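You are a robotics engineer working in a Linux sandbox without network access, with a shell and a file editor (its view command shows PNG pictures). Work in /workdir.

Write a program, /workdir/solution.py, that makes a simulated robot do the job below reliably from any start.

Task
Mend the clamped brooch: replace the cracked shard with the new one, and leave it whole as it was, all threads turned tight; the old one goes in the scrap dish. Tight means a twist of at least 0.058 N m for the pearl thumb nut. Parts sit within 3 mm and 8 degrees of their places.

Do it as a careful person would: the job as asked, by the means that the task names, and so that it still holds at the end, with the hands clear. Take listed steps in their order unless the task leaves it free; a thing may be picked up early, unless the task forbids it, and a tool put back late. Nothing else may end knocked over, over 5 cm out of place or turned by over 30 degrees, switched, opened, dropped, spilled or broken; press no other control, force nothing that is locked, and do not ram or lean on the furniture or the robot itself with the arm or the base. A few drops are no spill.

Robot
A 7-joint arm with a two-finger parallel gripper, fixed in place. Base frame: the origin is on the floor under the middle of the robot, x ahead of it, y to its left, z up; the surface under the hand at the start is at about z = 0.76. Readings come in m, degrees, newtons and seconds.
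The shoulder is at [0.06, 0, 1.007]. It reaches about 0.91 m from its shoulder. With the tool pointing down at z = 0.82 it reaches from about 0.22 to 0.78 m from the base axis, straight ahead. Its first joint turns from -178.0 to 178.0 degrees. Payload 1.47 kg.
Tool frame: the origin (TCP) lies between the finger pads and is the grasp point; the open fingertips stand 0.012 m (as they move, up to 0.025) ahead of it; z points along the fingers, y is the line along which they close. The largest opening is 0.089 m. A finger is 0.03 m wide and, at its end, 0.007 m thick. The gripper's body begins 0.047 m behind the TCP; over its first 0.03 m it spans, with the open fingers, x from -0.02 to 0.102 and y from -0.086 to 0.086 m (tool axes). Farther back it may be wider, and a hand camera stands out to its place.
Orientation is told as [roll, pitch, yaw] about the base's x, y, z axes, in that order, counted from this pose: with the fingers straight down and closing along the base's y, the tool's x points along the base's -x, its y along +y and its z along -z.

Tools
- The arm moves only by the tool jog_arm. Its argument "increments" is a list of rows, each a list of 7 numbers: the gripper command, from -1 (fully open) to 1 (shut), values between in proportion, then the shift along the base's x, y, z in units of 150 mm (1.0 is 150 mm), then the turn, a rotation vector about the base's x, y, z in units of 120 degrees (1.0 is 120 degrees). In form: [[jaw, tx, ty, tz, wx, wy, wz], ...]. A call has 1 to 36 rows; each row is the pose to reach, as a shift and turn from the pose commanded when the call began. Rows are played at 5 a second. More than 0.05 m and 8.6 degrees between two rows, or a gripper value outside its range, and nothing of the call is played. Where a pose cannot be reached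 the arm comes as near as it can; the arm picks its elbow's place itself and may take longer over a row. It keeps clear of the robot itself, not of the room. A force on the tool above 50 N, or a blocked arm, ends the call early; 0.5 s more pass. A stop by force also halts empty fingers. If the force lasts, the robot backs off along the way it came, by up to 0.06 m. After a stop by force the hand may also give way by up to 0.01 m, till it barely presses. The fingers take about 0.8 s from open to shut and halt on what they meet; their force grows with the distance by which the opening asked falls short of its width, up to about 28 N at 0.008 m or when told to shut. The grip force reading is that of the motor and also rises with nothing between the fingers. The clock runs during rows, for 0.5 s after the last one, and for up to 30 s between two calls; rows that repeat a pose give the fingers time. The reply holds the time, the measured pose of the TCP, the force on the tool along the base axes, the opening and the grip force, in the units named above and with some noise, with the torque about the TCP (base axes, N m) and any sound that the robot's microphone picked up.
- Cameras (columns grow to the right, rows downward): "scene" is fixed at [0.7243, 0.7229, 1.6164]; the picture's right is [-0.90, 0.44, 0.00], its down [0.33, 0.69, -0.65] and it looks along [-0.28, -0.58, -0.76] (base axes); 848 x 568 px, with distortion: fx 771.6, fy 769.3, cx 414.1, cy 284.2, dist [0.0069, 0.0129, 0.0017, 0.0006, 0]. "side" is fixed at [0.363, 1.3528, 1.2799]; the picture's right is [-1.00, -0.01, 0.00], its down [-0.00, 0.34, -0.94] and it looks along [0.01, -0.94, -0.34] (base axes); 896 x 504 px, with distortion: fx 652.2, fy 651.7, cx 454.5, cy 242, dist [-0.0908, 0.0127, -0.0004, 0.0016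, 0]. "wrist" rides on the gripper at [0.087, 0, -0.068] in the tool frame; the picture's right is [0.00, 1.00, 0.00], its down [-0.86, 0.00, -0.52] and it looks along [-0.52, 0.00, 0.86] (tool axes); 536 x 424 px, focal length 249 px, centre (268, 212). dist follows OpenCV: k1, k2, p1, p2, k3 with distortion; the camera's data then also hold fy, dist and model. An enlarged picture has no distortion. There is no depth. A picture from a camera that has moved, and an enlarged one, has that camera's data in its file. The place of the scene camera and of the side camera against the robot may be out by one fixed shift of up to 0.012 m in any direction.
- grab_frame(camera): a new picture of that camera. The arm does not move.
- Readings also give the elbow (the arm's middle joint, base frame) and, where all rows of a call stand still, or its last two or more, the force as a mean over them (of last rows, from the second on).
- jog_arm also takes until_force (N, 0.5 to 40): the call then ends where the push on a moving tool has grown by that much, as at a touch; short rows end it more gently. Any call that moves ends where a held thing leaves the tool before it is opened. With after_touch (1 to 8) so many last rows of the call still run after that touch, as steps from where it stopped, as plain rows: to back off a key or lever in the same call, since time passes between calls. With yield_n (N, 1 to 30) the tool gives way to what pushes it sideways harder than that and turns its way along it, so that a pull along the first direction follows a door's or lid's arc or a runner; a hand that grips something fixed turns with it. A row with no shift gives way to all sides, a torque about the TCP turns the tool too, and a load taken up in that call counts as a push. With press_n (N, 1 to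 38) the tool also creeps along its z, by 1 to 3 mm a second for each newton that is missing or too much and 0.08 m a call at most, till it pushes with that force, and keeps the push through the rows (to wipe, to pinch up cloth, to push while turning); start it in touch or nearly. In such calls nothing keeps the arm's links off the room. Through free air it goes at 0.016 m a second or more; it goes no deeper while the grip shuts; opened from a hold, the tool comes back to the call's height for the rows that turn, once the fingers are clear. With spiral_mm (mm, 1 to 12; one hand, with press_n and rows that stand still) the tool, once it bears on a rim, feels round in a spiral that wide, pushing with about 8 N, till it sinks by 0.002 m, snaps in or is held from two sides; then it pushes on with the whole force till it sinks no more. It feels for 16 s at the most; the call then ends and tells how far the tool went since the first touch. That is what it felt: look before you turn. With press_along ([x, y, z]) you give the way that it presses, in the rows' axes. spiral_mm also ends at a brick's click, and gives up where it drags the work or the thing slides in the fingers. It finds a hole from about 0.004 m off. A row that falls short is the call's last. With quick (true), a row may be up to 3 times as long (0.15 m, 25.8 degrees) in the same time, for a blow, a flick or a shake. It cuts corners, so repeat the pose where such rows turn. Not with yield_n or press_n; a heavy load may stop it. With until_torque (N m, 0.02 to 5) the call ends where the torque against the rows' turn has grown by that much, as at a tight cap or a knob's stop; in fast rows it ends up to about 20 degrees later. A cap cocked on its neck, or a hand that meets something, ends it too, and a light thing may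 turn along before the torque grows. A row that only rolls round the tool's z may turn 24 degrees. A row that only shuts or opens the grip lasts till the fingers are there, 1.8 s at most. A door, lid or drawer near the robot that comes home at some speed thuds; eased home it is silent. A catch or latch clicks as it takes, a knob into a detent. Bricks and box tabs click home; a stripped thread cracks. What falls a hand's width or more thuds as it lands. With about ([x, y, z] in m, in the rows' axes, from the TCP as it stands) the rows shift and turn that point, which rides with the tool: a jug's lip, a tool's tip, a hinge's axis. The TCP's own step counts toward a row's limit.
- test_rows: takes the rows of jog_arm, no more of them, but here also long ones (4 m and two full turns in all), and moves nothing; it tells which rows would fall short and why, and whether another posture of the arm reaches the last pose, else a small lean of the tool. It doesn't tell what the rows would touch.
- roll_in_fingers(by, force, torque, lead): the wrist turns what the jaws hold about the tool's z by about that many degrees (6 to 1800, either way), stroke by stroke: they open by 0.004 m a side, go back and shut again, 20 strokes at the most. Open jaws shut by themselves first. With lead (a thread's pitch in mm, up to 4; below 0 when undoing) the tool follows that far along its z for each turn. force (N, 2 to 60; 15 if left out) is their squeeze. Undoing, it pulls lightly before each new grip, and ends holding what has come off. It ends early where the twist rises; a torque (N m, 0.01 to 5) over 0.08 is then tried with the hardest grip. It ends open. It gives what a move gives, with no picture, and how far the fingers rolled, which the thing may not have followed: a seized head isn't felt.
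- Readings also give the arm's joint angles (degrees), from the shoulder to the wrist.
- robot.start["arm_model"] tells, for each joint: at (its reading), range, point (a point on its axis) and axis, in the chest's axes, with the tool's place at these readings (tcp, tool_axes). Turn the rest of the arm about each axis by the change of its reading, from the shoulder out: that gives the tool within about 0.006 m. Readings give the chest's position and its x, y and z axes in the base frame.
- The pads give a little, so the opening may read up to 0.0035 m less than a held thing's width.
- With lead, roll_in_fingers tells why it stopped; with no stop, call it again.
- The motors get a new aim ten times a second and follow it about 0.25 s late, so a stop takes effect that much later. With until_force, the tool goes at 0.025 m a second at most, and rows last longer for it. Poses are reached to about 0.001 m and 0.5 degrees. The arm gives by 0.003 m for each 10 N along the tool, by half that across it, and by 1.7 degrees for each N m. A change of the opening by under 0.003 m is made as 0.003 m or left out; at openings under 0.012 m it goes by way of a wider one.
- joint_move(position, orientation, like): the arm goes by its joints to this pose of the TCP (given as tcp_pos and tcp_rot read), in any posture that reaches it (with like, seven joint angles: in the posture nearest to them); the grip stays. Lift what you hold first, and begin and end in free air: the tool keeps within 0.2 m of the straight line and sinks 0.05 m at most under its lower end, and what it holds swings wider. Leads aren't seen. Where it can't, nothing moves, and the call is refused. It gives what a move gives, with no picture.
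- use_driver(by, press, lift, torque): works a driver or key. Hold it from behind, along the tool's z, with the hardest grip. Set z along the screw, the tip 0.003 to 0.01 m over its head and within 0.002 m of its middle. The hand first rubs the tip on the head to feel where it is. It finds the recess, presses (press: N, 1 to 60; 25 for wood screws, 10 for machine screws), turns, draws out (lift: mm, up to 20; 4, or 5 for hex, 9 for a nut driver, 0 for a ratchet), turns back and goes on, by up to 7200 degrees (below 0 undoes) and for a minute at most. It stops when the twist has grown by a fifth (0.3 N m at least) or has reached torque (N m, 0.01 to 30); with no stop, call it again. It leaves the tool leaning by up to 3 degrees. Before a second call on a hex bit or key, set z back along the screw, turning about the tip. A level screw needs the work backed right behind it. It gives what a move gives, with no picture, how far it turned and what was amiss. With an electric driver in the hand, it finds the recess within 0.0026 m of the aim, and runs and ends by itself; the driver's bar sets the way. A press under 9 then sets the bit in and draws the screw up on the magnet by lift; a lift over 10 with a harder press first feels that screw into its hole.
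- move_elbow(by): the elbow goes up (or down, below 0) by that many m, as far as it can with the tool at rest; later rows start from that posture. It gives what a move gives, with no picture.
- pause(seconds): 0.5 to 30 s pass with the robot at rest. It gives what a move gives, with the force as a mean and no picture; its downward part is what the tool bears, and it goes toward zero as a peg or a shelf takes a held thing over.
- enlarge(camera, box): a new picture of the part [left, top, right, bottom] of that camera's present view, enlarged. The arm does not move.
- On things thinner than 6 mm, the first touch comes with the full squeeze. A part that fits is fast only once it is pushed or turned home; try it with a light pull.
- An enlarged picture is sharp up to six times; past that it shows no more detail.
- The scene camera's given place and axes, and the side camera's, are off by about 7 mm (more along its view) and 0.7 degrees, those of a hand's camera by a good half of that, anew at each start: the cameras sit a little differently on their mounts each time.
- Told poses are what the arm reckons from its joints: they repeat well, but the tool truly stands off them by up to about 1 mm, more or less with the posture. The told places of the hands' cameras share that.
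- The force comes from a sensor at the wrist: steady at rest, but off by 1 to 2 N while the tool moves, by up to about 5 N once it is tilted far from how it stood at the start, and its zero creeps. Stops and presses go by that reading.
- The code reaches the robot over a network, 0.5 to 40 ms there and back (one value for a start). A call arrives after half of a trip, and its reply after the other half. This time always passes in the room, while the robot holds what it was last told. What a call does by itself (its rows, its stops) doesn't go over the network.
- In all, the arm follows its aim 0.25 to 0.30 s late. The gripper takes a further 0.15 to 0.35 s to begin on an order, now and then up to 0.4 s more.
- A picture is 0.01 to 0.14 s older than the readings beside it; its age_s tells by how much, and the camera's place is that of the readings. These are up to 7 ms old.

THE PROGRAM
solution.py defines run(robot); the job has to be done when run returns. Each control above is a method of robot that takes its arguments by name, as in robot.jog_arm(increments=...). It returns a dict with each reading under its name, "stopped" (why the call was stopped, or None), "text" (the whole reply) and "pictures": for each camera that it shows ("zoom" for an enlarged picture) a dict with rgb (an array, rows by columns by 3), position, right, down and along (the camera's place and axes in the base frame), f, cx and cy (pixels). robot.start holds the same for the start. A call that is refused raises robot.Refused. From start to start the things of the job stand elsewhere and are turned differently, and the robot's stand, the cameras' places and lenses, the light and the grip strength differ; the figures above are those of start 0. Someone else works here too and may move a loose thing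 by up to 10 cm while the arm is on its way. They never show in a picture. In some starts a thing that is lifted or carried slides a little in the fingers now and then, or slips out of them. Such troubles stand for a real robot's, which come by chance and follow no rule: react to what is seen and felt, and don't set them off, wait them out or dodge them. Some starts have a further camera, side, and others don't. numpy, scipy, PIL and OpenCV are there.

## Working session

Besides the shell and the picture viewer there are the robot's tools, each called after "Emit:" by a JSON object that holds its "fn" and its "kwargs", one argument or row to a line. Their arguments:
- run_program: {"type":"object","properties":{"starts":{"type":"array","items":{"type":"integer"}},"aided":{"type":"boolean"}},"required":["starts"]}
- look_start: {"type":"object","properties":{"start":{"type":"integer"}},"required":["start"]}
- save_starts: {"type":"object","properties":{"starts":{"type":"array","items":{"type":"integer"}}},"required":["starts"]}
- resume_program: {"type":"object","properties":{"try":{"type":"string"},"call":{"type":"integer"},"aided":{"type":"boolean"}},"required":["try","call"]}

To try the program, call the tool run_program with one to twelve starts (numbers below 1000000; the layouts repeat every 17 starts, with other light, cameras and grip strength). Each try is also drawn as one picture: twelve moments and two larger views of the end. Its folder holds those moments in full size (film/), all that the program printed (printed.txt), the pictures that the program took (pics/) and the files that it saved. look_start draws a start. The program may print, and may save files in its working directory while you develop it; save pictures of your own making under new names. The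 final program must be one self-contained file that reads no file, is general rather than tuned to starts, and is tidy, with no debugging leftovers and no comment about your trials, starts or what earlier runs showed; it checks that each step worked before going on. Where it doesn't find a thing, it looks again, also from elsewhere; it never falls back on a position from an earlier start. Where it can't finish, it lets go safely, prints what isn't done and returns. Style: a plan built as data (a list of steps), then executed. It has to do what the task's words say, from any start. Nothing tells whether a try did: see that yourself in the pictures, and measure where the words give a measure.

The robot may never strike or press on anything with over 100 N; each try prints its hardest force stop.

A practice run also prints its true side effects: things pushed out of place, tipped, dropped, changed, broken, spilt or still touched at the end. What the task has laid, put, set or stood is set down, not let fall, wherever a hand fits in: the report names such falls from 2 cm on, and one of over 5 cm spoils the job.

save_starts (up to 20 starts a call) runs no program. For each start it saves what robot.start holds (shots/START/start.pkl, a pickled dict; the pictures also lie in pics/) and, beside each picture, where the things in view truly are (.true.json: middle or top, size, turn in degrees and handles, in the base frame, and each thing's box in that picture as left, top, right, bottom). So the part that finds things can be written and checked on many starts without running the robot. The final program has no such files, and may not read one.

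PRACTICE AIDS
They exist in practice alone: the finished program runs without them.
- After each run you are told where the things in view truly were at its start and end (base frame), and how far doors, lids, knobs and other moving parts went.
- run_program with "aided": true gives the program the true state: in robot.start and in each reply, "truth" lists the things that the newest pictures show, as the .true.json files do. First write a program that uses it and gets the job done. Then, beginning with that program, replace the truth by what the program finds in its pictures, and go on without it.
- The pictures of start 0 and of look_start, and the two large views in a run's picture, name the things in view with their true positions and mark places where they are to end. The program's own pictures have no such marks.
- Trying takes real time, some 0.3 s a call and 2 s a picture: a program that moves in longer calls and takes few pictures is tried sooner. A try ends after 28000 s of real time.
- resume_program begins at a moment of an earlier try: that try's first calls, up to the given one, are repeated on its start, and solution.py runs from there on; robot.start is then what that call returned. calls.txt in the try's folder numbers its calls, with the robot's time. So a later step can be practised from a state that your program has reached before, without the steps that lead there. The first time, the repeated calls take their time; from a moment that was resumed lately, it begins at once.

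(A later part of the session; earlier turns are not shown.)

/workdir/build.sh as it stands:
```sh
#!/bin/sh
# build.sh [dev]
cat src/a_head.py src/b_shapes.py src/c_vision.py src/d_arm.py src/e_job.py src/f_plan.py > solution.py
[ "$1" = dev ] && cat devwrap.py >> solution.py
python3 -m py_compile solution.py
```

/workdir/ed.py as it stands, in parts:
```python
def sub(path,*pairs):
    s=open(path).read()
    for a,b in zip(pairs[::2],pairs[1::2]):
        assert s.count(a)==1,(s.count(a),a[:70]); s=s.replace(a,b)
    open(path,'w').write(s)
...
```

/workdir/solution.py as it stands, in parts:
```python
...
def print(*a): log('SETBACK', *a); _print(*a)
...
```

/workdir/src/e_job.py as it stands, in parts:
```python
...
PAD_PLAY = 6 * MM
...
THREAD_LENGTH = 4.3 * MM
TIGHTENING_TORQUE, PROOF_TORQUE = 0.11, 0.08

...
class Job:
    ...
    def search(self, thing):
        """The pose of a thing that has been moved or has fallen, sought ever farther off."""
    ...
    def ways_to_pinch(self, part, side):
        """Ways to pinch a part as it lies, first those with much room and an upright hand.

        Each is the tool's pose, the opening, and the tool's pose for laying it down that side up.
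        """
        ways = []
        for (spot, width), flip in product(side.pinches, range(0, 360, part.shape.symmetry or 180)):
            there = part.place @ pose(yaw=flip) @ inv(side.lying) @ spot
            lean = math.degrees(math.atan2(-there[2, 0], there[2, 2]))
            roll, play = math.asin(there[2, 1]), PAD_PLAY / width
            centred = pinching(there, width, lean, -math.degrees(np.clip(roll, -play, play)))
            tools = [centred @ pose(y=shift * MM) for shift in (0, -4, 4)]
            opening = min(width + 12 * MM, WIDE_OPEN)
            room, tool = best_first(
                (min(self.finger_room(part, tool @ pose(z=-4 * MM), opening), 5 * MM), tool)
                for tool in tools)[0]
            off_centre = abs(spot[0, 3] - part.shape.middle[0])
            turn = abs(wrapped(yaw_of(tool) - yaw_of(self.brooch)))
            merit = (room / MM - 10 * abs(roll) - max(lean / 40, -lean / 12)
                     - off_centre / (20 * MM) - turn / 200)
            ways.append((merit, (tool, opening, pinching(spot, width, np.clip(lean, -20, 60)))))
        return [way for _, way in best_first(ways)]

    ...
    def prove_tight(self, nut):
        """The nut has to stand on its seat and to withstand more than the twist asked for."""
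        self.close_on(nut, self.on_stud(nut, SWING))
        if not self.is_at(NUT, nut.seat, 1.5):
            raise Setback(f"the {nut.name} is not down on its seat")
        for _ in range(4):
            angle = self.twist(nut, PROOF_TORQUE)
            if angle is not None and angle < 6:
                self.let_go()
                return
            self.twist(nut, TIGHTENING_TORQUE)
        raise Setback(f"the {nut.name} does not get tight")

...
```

Emit:
{"fn": "run_program", "kwargs": {
  "starts": [542,546,547,548],
  "aided": true
}}

```text
start 542: the program ran to its end; ended at 1123 s after 527 calls; force stops 0; side effects: none; picture: runs/043_start542/film.png
truly, at the start (base frame, m): new shard middle [0.414, 0.315, 0.774], turned -105.0 degrees; jewelled spoon middle [0.5, 0.385, 0.798], turned -90.0 degrees; leaf spray middle [0.5, 0.413, 0.806], turned -90.0 degrees; pearl thumb nut middle [0.5, 0.433, 0.811], turned -90.0 degrees; pearl thumb nut middle [0.5, 0.393, 0.811], turned -90.0 degrees; cracked shard middle [0.5, 0.413, 0.793], turned -90.0 degrees; scrap dish top [0.402, 0.509, 0.764], turned -82.0 degrees; scrap dish middle [0.402, 0.509, 0.768], turned -82.0 degrees
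truly, at the end (base frame, m): new shard middle [0.5, 0.413, 0.793], turned -90.0 degrees; jewelled spoon middle [0.5, 0.386, 0.798], turned -91.0 degrees; leaf spray middle [0.5, 0.413, 0.806], turned -90.0 degrees; pearl thumb nut middle [0.5, 0.433, 0.811], turned -32.0 degrees; pearl thumb nut middle [0.5, 0.393, 0.811], turned -19.0 degrees; cracked shard middle [0.401, 0.499, 0.767], turned -87.0 degrees; scrap dish top [0.402, 0.509, 0.764], turned -82.0 degrees; shard rest middle [0.414, 0.314, 0.765], turned -109.0 degrees; scrap dish middle [0.402, 0.509, 0.768], turned -82.0 degrees; polishing cloth middle [0.66, 0.49, 0.761], its own corners [[0.582, 0.553, 0.761], [0.596, 0.415, 0.761], [0.734, 0.431, 0.761], [0.718, 0.568, 0.761]], 96% lying open; wood blank middle [0.6, 0.26, 0.763], turned -94.0 degrees; wood blank middle [0.6, 0.15, 0.763], turned -87.0 degrees; pliers middle [0.798, 0.468, 0.768], turned -85.0 degrees; sponge middle [0.7, 0.17, 0.776]; glue brush middle [0.785, 0.23, 0.765], turned -82.0 degrees; dial middle [0.9, 0.52, 0.808], turned to 0.0 degrees (shut 0.0, open 355.0)
truly, parts that move: dial turns from 0 (shut) to 355 (open) degrees: 0 at the start, 0 to 0 on the way, 0 at the end; cement box flap turns from 0 (shut) to 150 (open) degrees: -0 at the start, -0 to -0 on the way, -0 at the end
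set aside inner nut: injected drop
set aside leaf spray: injected drop
scrap cracked shard: injected drop
mount new shard: injected drop
mount leaf spray: injected drop
The brooch is mended.

start 546: the program ran to its end; ended at 1729 s after 850 calls; force stops 0; side effects: none; picture: runs/043_start546/film.png
truly, at the start (base frame, m): new shard middle [0.298, 0.444, 0.774], turned -93.0 degrees; jewelled spoon middle [0.45, 0.485, 0.798], turned -90.0 degrees; leaf spray middle [0.45, 0.513, 0.806], turned -90.0 degrees; pearl thumb nut middle [0.45, 0.533, 0.811], turned -90.0 degrees; pearl thumb nut middle [0.45, 0.493, 0.811], turned -90.0 degrees; cracked shard middle [0.45, 0.513, 0.793], turned -90.0 degrees; scrap dish top [0.378, 0.608, 0.764], turned -40.0 degrees; wood blank middle [0.55, 0.25, 0.763], turned -87.0 degrees
truly, at the end (base frame, m): new shard middle [0.45, 0.513, 0.793], turned -90.0 degrees; jewelled spoon middle [0.451, 0.486, 0.798], turned -90.0 degrees; leaf spray middle [0.45, 0.513, 0.806], turned -90.0 degrees; pearl thumb nut middle [0.45, 0.533, 0.811], turned -41.0 degrees; pearl thumb nut middle [0.45, 0.493, 0.811], turned -41.0 degrees; cracked shard middle [0.378, 0.607, 0.767], turned -42.0 degrees; scrap dish top [0.378, 0.607, 0.764], turned -40.0 degrees; scrap dish middle [0.378, 0.607, 0.768], turned -40.0 degrees; shard rest middle [0.298, 0.444, 0.765], turned -97.0 degrees; polishing cloth middle [0.61, 0.59, 0.761], its own corners [[0.532, 0.653, 0.761], [0.546, 0.515, 0.761], [0.684, 0.531, 0.761], [0.668, 0.668, 0.761]], 96% lying open; wood blank middle [0.55, 0.36, 0.763], turned -94.0 degrees; wood blank middle [0.55, 0.25, 0.763], turned -87.0 degrees; pliers middle [0.748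, 0.568, 0.768], turned -85.0 degrees; sponge middle [0.65, 0.27, 0.776]; glue brush middle [0.735, 0.33, 0.765], turned -82.0 degrees; dial middle [0.85, 0.62, 0.808], turned to 0.0 degrees (shut 0.0, open 355.0)
truly, parts that move: cement box flap turns from 0 (shut) to 150 (open) degrees: -0 at the start, -0 to -0 on the way, -0 at the end; dial turns from 0 (shut) to 355 (open) degrees: 0 at the start, 0 to 0 on the way, 0 at the end
set aside outer nut: injected drop
set aside outer nut: the outer nut has been moved
set aside inner nut: injected drop
set aside leaf spray: injected drop
set aside spoon: injected drop
scrap cracked shard: injected drop
mount new shard: injected drop
mount spoon: injected drop
screw on inner nut: injected drop
prove tight inner nut: the inner nut does not get tight
prove tight inner nut: the inner nut does not get tight
The brooch is mended.

start 547: the program ran to its end; ended at 1215 s after 622 calls; force stops 0; side effects: none; picture: runs/043_start547/film.png
truly, at the start (base frame, m): new shard middle [0.283, 0.329, 0.774], turned -94.0 degrees; jewelled spoon middle [0.4, 0.435, 0.798], turned -90.0 degrees; leaf spray middle [0.4, 0.463, 0.806], turned -90.0 degrees; pearl thumb nut middle [0.4, 0.483, 0.811], turned -90.0 degrees; pearl thumb nut middle [0.4, 0.443, 0.811], turned -90.0 degrees; cracked shard middle [0.4, 0.463, 0.793], turned -90.0 degrees; scrap dish top [0.286, 0.557, 0.764], turned -104.0 degrees; scrap dish middle [0.286, 0.557, 0.768], turned -104.0 degrees
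truly, at the end (base frame, m): new shard middle [0.4, 0.463, 0.793], turned -90.0 degrees; jewelled spoon middle [0.401, 0.435, 0.798], turned -90.0 degrees; leaf spray middle [0.401, 0.464, 0.806], turned -90.0 degrees; pearl thumb nut middle [0.485, 0.413, 0.768], turned -55.0 degrees; pearl thumb nut middle [0.381, 0.416, 0.78], turned 14.0 degrees; cracked shard middle [0.285, 0.557, 0.767], turned 74.0 degrees; scrap dish top [0.285, 0.557, 0.764], turned -104.0 degrees; shard rest middle [0.283, 0.329, 0.765], turned -98.0 degrees; wood blank middle [0.5, 0.31, 0.763], turned -94.0 degrees; scrap dish middle [0.285, 0.557, 0.768], turned -104.0 degrees; polishing cloth middle [0.56, 0.54, 0.761], its own corners [[0.482, 0.603, 0.761], [0.496, 0.465, 0.761], [0.634, 0.481, 0.761], [0.618, 0.618, 0.761]], 96% lying open; wood blank middle [0.5, 0.2, 0.763], turned -87.0 degrees; sponge middle [0.6, 0.22, 0.776]; pliers middle [0.698, 0.518, 0.768], turned -85.0 degrees; glue brush middle [0.685, 0.28, 0.765], turned -82.0 degrees
truly, parts that move: dial turns from 0 (shut) to 355 (open) degrees: 0 at the start, 0 to 0 on the way, 0 at the end; cement box flap turns from 0 (shut) to 150 (open) degrees: -0 at the start, -0 to -0 on the way, -0 at the end
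set aside inner nut: injected drop
scrap cracked shard: injected drop
mount new shard: injected drop
mount spoon: injected drop
mount leaf spray: injected drop
screw on inner nut: injected drop
screw on inner nut: the fingers met something above the inner nut
screw on inner nut: the fingers met something above the inner nut
screw on inner nut: the fingers met something above the inner nut
screw on inner nut: the fingers met something above the inner nut
screw on inner nut: the fingers met something above the inner nut
screw on inner nut: the fingers met something above the inner nut
screw on inner nut: the fingers met something above the inner nut
Not done: screw on inner nut, screw on outer nut, prove tight inner nut, prove tight outer nut, inspect

start 548: the program ran to its end; ended at 1357 s after 632 calls; force stops 0; side effects: none; picture: runs/043_start548/film.png
truly, at the start (base frame, m): new shard middle [0.261, 0.428, 0.774], turned -107.0 degrees; jewelled spoon middle [0.4, 0.435, 0.798], turned -90.0 degrees; leaf spray middle [0.4, 0.463, 0.806], turned -90.0 degrees; pearl thumb nut middle [0.4, 0.483, 0.811], turned -90.0 degrees; pearl thumb nut middle [0.4, 0.443, 0.811], turned -90.0 degrees; cracked shard middle [0.4, 0.463, 0.793], turned -90.0 degrees; scrap dish top [0.34, 0.562, 0.764], turned 67.0 degrees; shard rest middle [0.261, 0.428, 0.765], turned -111.0 degrees; scrap dish middle [0.34, 0.562, 0.768], turned 67.0 degrees
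truly, at the end (base frame, m): new shard middle [0.4, 0.463, 0.793], turned -90.0 degrees; jewelled spoon middle [0.401, 0.435, 0.798], turned -90.0 degrees; leaf spray middle [0.401, 0.463, 0.806], turned -90.0 degrees; pearl thumb nut middle [0.4, 0.483, 0.811], turned -3.0 degrees; pearl thumb nut middle [0.4, 0.443, 0.811], turned -37.0 degrees; cracked shard middle [0.34, 0.564, 0.767], turned -119.0 degrees; scrap dish top [0.34, 0.562, 0.764], turned 67.0 degrees; scrap dish middle [0.34, 0.562, 0.768], turned 67.0 degrees; shard rest middle [0.261, 0.428, 0.765], turned -111.0 degrees; polishing cloth middle [0.56, 0.54, 0.761], its own corners [[0.482, 0.603, 0.761], [0.496, 0.465, 0.761], [0.634, 0.481, 0.761], [0.618, 0.618, 0.761]], 96% lying open; wood blank middle [0.5, 0.31, 0.763], turned -94.0 degrees; wood blank middle [0.5, 0.2, 0.763], turned -87.0 degrees; pliers middle [0.698, 0.518, 0.768], turned -85.0 degrees; sponge middle [0.6, 0.22, 0.776]; glue brush middle [0.685, 0.28, 0.765], turned -82.0 degrees; dial middle [0.8, 0.57, 0.808], turned to 0.0 degrees (shut 0.0, open 355.0)
truly, parts that move: dial turns from 0 (shut) to 355 (open) degrees: 0 at the start, 0 to 0 on the way, 0 at the end; cement box flap turns from 0 (shut) to 150 (open) degrees: -0 at the start, -0 to -0 on the way, -0 at the end
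set aside outer nut: injected drop
set aside inner nut: injected drop
set aside leaf spray: injected drop
set aside spoon: injected drop
scrap cracked shard: injected drop
mount leaf spray: injected drop
screw on inner nut: injected drop
screw on outer nut: injected drop
The brooch is mended.
```

```bash
cd /workdir && sed -n '/STEP screw on inner/,/STEP inspect/p' runs/043_start546/log.txt | grep "STEP\|SETBACK\|until_torque\|SOUND\|find NUT" | cut -c1-190 | head -70
```

```text
STEP screw on inner nut after call 606 MB 297 1260.3
    find NUT [0.95, 0.95, 0.37, 0.2] 0.81 [304.6 328.2 760. ] [-0.8  0.8 -0. ]
    find NUT [0.96, 0.96, 0.32, 0.32] 0.81 [304.9 328.3 760. ] [ 0.1 -0.3 -0. ]
    find NUT [0.96, 0.96, 0.4, 0.4] 0.73 [304.4 328.2 760. ] [-0.   0.2 -0. ]
SETBACK screw on inner nut: injected drop
    find NUT [0.93, 0.93, 0.39, 0.39] 0.65 [449.9 493.4 807.5] [ 0.3 -0.1 -0. ]
    find NUT [0.93, 0.93, 0.51, 0.41] 0.61 [449.8 493.5 813.7] [-0.1 -0.  -0. ]
   jog 662 1408.4 16 ['until_torque'] z 70.5 e [ 0.5  0.2 -0.8] F [1.4, -1.2, 0.1] w 0.0148 27.5 
   jog 666 1417.5 16 ['until_torque'] z 71.0 e [ 0.7  0.4 -0.1] F [2.9, 1.5, 0.2] w 0.0144 27.7 
   jog 670 1425.5 16 ['until_torque'] z 70.7 e [ 7.6 -1.1 -0.2] F [-0.3, 0.1, 0.0] w 0.0148 27.7 stopped in row 5: the torque grew by the amount asked; the c
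STEP screw on outer nut after call 672 MB 297 1428.4
    find NUT [0.94, 0.94, 0.4, 0.35] 0.81 [366.7 489.1 760. ] [ 0.1  2.7 -0. ]
    find NUT [0.97, 0.97, 0.2, 0.2] 0.81 [367.  489.5 760. ] [ 0.4 -0.3 -0. ]
    find NUT [0.98, 0.97, 0.55, 0.55] 0.67 [366.3 489.5 760. ] [ 0.4  0.4 -0. ]
    find NUT [0.94, 0.94, 0.36, 0.3] 0.72 [450.4 533.4 815.2] [-0. -0. -0.]
   jog 704 1540.0 16 ['until_torque'] z 71.5 e [ 0.4  0.2 -0.3] F [1.6, 3.0, 0.1] w 0.0148 28.2 
   jog 708 1549.3 16 ['until_torque'] z 71.6 e [ 0.2 -0.  -0. ] F [0.9, -0.1, 0.7] w 0.0148 27.9 
   jog 712 1557.1 16 ['until_torque'] z 70.8 e [-7.2  1.5 -0.7] F [0.3, 0.3, 0.4] w 0.0148 27.8 stopped in row 6: the torque grew by the amount asked; the c
STEP prove tight inner nut after call 714 MB 297 1559.8
    find NUT [0.93, 0.93, 0.58, 0.37] 0.7 [450.1 492.8 803. ] [-0.6 -0.2  0. ]
   jog 724 1573.6 16 ['until_torque'] z 71.7 e [ 8.4 -1.   0.8] F [-0.1, 0.5, 0.1] w 0.0144 28.0 stopped in row 3: the torque grew by the amount asked; the c
   jog 728 1578.4 16 ['until_torque'] z 70.6 e [ 8.6 -0.6 -0.3] F [-0.5, 0.2, 0.1] w 0.0144 28.2 stopped in row 3: the torque grew by the amount asked; the c
   jog 732 1583.0 16 ['until_torque'] z 70.7 e [ 8.4 -0.8 -0.2] F [0.7, 1.5, 0.0] w 0.0144 28.2 stopped in row 3: the torque grew by the amount asked; the c
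   jog 736 1588.0 16 ['until_torque'] z 70.7 e [ 8.8 -1.  -0.1] F [-0.5, 0.2, 0.1] w 0.0144 27.9 stopped in row 3: the torque grew by the amount asked; the c
   jog 740 1592.7 16 ['until_torque'] z 70.7 e [ 8.8 -0.7 -0.1] F [-0.3, 0.1, 0.1] w 0.0144 28.3 stopped in row 3: the torque grew by the amount asked; the c
   jog 744 1597.4 16 ['until_torque'] z 70.9 e [ 8.9 -0.8  0.1] F [0.0, 0.3, 0.7] w 0.0144 27.5 stopped in row 3: the torque grew by the amount asked; the c
   jog 748 1602.1 16 ['until_torque'] z 70.8 e [ 9.2 -1.   0. ] F [0.2, 0.4, 0.2] w 0.0144 28.0 stopped in row 3: the torque grew by the amount asked; the c
   jog 752 1607.0 16 ['until_torque'] z 70.9 e [ 8.6 -1.1  0.1] F [0.4, 0.9, 0.3] w 0.0144 27.8 stopped in row 3: the torque grew by the amount asked; the c
SETBACK prove tight inner nut: the inner nut does not get tight
    find NUT [0.93, 0.92, 0.39, 0.46] 0.71 [450.2 493.2 803. ] [-0.2 -0.3  0. ]
   jog 765 1624.1 16 ['until_torque'] z 71.0 e [ 8.9 -0.8  0.3] F [-0.4, 0.3, 0.4] w 0.0144 28.2 stopped in row 3: the torque grew by the amount asked; the c
   jog 769 1628.9 16 ['until_torque'] z 70.7 e [ 8.9 -1.  -0. ] F [0.1, 1.0, 0.1] w 0.0144 27.7 stopped in row 3: the torque grew by the amount asked; the c
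   jog 773 1634.0 16 ['until_torque'] z 70.8 e [ 9.1 -0.8  0.1] F [-0.4, -0.1, 0.7] w 0.0144 27.6 stopped in row 3: the torque grew by the amount asked; the c
   jog 777 1639.2 16 ['until_torque'] z 70.6 e [ 8.6 -1.4 -0.1] F [-0.1, 0.6, 0.3] w 0.0144 27.9 stopped in row 3: the torque grew by the amount asked; the c
   jog 781 1643.8 16 ['until_torque'] z 71.1 e [ 8.5 -0.8  0.4] F [-0.8, 0.6, 0.6] w 0.0144 27.3 stopped in row 3: the torque grew by the amount asked; the c
   jog 785 1649.1 16 ['until_torque'] z 70.4 e [ 8.5 -0.8 -0.3] F [-0.5, -0.2, 0.3] w 0.0144 27.5 stopped in row 3: the torque grew by the amount asked; the c
   jog 789 1653.6 16 ['until_torque'] z 70.7 e [ 8.4 -0.7  0. ] F [0.4, 1.0, 0.3] w 0.0144 27.4 stopped in row 3: the torque grew by the amount asked; the c
   jog 793 1658.8 16 ['until_torque'] z 71.0 e [ 8.5 -0.7  0.3] F [-0.3, 0.5, 0.2] w 0.0144 27.5 stopped in row 3: the torque grew by the amount asked; the c
SETBACK prove tight inner nut: the inner nut does not get tight
    find NUT [0.92, 0.92, 0.48, 0.47] 0.75 [450.2 492.9 803. ] [-0.5 -0.4  0. ]
   jog 806 1675.8 16 ['until_torque'] z 70.1 e [ 9.  -1.  -0.6] F [-0.5, 0.1, 0.2] w 0.0144 28.1 stopped in row 3: the torque grew by the amount asked; the c
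   jog 810 1680.4 16 ['until_torque'] z 70.2 e [ 8.8 -1.1 -0.5] F [-0.7, -0.2, 0.1] w 0.0144 28.2 stopped in row 3: the torque grew by the amount asked; the c
   jog 814 1685.4 16 ['until_torque'] z 70.6 e [ 8.9 -1.  -0.1] F [-0.5, -0.6, 0.3] w 0.0144 28.1 stopped in row 3: the torque grew by the amount asked; the c
   jog 818 1690.0 16 ['until_torque'] z 70.6 e [ 8.9 -0.8 -0.1] F [-0.5, -0.3, 0.1] w 0.0144 27.9 stopped in row 3: the torque grew by the amount asked; the c
   jog 822 1694.8 16 ['until_torque'] z 70.9 e [ 9.2 -0.5  0.2] F [-0.2, 0.4, -0.1] w 0.0144 28.0 stopped in row 3: the torque grew by the amount asked; the c
STEP prove tight outer nut after call 824 MB 297 1697.3
    find NUT [0.94, 0.93, 0.43, 0.34] 0.75 [450.3 533.  803. ] [-0.1 -0.3  0. ]
   jog 834 1711.1 16 ['until_torque'] z 71.2 e [-8.7  0.4 -0.2] F [-0.7, 0.3, 0.2] w 0.0144 28.2 stopped in row 3: the torque grew by the amount asked; the c
   jog 838 1716.0 16 ['until_torque'] z 71.0 e [-8.8  0.8 -0.4] F [-1.1, -0.4, 0.5] w 0.0144 28.1 stopped in row 3: the torque grew by the amount asked; the c
   jog 842 1720.4 16 ['until_torque'] z 71.6 e [-9.6  1.   0.2] F [-0.9, 0.0, 0.3] w 0.0144 28.8 stopped in row 3: the torque grew by the amount asked; the c
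STEP inspect after call 844 MB 297 1722.9
```

```bash
cd /workdir && sed -n '/STEP screw on inner/,$p' runs/043_start547/log.txt | grep  "PINCH\|ANYHOW r 0.015\|SETBACK\|until_force\|INJECT" | cut -c1-170 | head -24; sed -n '/STEP screw on inner/,$p' runs/043_start547/log.txt | grep LOOK | head -10
```

```text
    ANYHOW r 0.015 [0.86, 0.85, 0.51, 0.5, 0.45] [331.6 370.3 764.8] yaw -165 tilt 0 n [  0.   0. 100.]
   jog 457 956.5 21 ['until_force'] z 28.6 e [0.4 0.3 0.7] F [-0.3, 0.2, -0.2] w 0.0213 0.0 
INJECT drop inner nut at [-43.   22.9  69. ]
SETBACK screw on inner nut: injected drop
    ANYHOW r 0.015 [0.82, 0.8, 0.55, 0.5, 0.49] [380.2 415.4 777.1] yaw 75 tilt 0 n [  0.   0. 100.]
    PINCH 0 at [0.  0.  6.7] open 27 roll 0 turn 45 lay 0 room -25.0
   jog 486 996.0 26 ['until_force'] z 64.4 e [ 0.  -0.  25.6] F [-1.2, -0.3, 0.1] w 0.0273 0.0 stopped in row 6: the force on the tool changed by as much a
SETBACK screw on inner nut: the fingers met something above the inner nut
    ANYHOW r 0.015 [0.8, 0.79, 0.53, 0.5, 0.47] [380.3 415.3 777. ] yaw 75 tilt 0 n [  0.   0. 100.]
    PINCH 1 at [ 0.  -0.   6.7] open 27 roll 0 turn -45 lay 0 room -27.9
   jog 507 1029.9 26 ['until_force'] z 64.5 e [ 0.1 -0.  25.8] F [-1.6, 0.1, 0.5] w 0.0267 0.0 stopped in row 6: the force on the tool changed by as much a
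SETBACK screw on inner nut: the fingers met something above the inner nut
    ANYHOW r 0.015 [0.81, 0.78, 0.53, 0.49, 0.47] [380.3 415.4 776.8] yaw 75 tilt 0 n [  0.   0. 100.]
    PINCH 2 at [-0.   0.   6.7] open 27 roll 0 turn 90 lay 0 room -28.1
   jog 528 1060.5 26 ['until_force'] z 61.6 e [-0.6  0.1 23.1] F [-0.8, 0.0, 0.5] w 0.0267 0.0 stopped in row 9: the force on the tool changed by as much a
SETBACK screw on inner nut: the fingers met something above the inner nut
    ANYHOW r 0.015 [0.79, 0.78, 0.49, 0.47, 0.47] [380.2 415.6 777.5] yaw -165 tilt 0 n [  0.   0. 100.]
    PINCH 3 at [-0.  -0.   6.7] open 27 roll 0 turn -90 lay 0 room -27.4
   jog 549 1096.8 26 ['until_force'] z 67.1 e [ 0.1 -0.1 27.9] F [-0.8, -0.4, 0.7] w 0.0273 0.1 stopped in row 5: the force on the tool changed by as much a
SETBACK screw on inner nut: the fingers met something above the inner nut
    ANYHOW r 0.015 [0.81, 0.79, 0.77, 0.48, 0.47] [380.  415.4 776.5] yaw 75 tilt 0 n [  0.   0. 100.]
    PINCH 4 at [-0.  -0.   6.7] open 27 roll 0 turn -135 lay 0 room -28.3
   jog 572 1132.9 26 ['until_force'] z 64.2 e [ 0.1  0.1 25.9] F [-1.4, -0.1, 0.1] w 0.0273 0.0 stopped in row 6: the force on the tool changed by as much a
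SETBACK screw on inner nut: the fingers met something above the inner nut
  LOOK 89 call 441
  LOOK 90 call 443
  LOOK 91 call 445
  LOOK 92 call 447
  LOOK 93 call 449
  LOOK 94 call 451
  LOOK 95 call 453
  LOOK 96 call 458
  LOOK 97 call 460
  LOOK 98 call 471
```

```bash
cd /workdir && export OMP_NUM_THREADS=1 OPENBLAS_NUM_THREADS=1 && cat > /tmp/e4.py <<'EOF'
from ed import *
J='src/e_job.py'
sub(J, 'TIGHTENING_TORQUE, PROOF_TORQUE = 0.11, 0.08', 'TIGHTENING_TORQUE, PROOF_TORQUE, PROOF_ANGLE = 0.11, 0.08, 10',
 'angle is not None and angle < 6:', 'angle is not None and angle < PROOF_ANGLE:',
 'roll, play = math.asin(there[2, 1]), PAD_PLAY / width', 'roll, play = math.asin(np.clip(there[2, 1], -1, 1)), PAD_PLAY / width')
EOF
PYTHONPATH=. python3 /tmp/e4.py && ./build.sh && python3 smoke.py 2>&1 | tail -2; awk 'length>100' solution.py | wc -l; wc -l solution.py; python3 - <<'EOF'
import ast,re,collections
s=open('solution.py').read(); t=ast.parse(s)
names=set()
for n in ast.walk(t):
    if isinstance(n,(ast.FunctionDef,ast.ClassDef)): names.add(n.name)
    if isinstance(n,ast.Name) and isinstance(n.ctx,ast.Store): names.add(n.id)
    if isinstance(n,ast.alias): names.add((n.asname or n.name).split('.')[0])
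c=collections.Counter(re.findall(r'\w+',s)); print([n for n in names if c[n]<2])
print([l for l in s.splitlines() if re.search(r'open\(|truth|pickle|trial|debug|TODO',l)])
EOF
grep -n "print(" solution.py; grep -n -B3 "^# ------" solution.py | grep -c '^[0-9]*-$'; rm -rf src_044; cp -r src src_044
```

```text
Not done: set aside outer nut, set aside inner nut, set aside leaf spray, set aside spoon, scrap cracked shard, mount new shard, mount spoon, mount leaf spray, screw on inner nut, screw on outer nut, prove tight inner nut, prove tight outer nut, inspect
calls 81 looks 32
0
1447 solution.py
['__post_init__', 'run']
[]
1435:            print(f"{describe(step)}: {setback}")
1447:        print("Not done: " + ", ".join(map(describe, steps)) if steps else "The brooch is mended.")
15
```

```bash
cd /workdir && grep -n -B3 "^# ------" solution.py | cut -c1-70
```

```text
18-MM = 0.001
19-
20-
21:# ---------------------------------------------------------------- 
--
76-                          [24.5, 25.1, 25.4, 24.9, 23.5, 21.1, 12.3
77-
78-
79:# ---------------------------------------------------------------- 
--
252-               [patch("teal", [(x, y) for x in (-30, 28) for y in 
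253-                patch("amber", SPOON_STONE, 40)],
254-               CLAMP_BLOCKS, domes=tuple(((x, 0, 52.3), 6.74, 54) 
255:# ----------------------------------------------------------------
--
359-            for span in spans]
360-
361-
362:# ----------------------------------------------------------------
--
611-
612-
613-
614:# ----------------------------------------------------------------
--
738-        return View(picture, self.tool[:3, 3], self.width, self.mo
739-
740-
741:# ----------------------------------------------------------------
--
859-    return tool
860-
861-
862:# ----------------------------------------------------------------
--
1391-        self.rise_to(0.16)
1392-
1393-
1394:# ---------------------------------------------------------------
```

```bash
cd /workdir && export OMP_NUM_THREADS=1 OPENBLAS_NUM_THREADS=1 && python3 - <<'EOF'
import glob
for i,f in enumerate(sorted(glob.glob('src/*.py'))):
    s=open(f).read().strip('\n')+'\n'
    open(f,'w').write(('\n\n' if i else '')+s)
EOF
./build.sh && grep -n -B3 "^# ------" solution.py | cut -c1-40 | grep -c '^[0-9]*-$'; python3 smoke.py 2>&1 | tail -1; rm -rf src_044; cp -r src src_044; cp solution.py final_044.py; md5sum solution.py
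```

```text
16
calls 81 looks 32
ab405c529272d450f7cd47b07816fab5  solution.py
```

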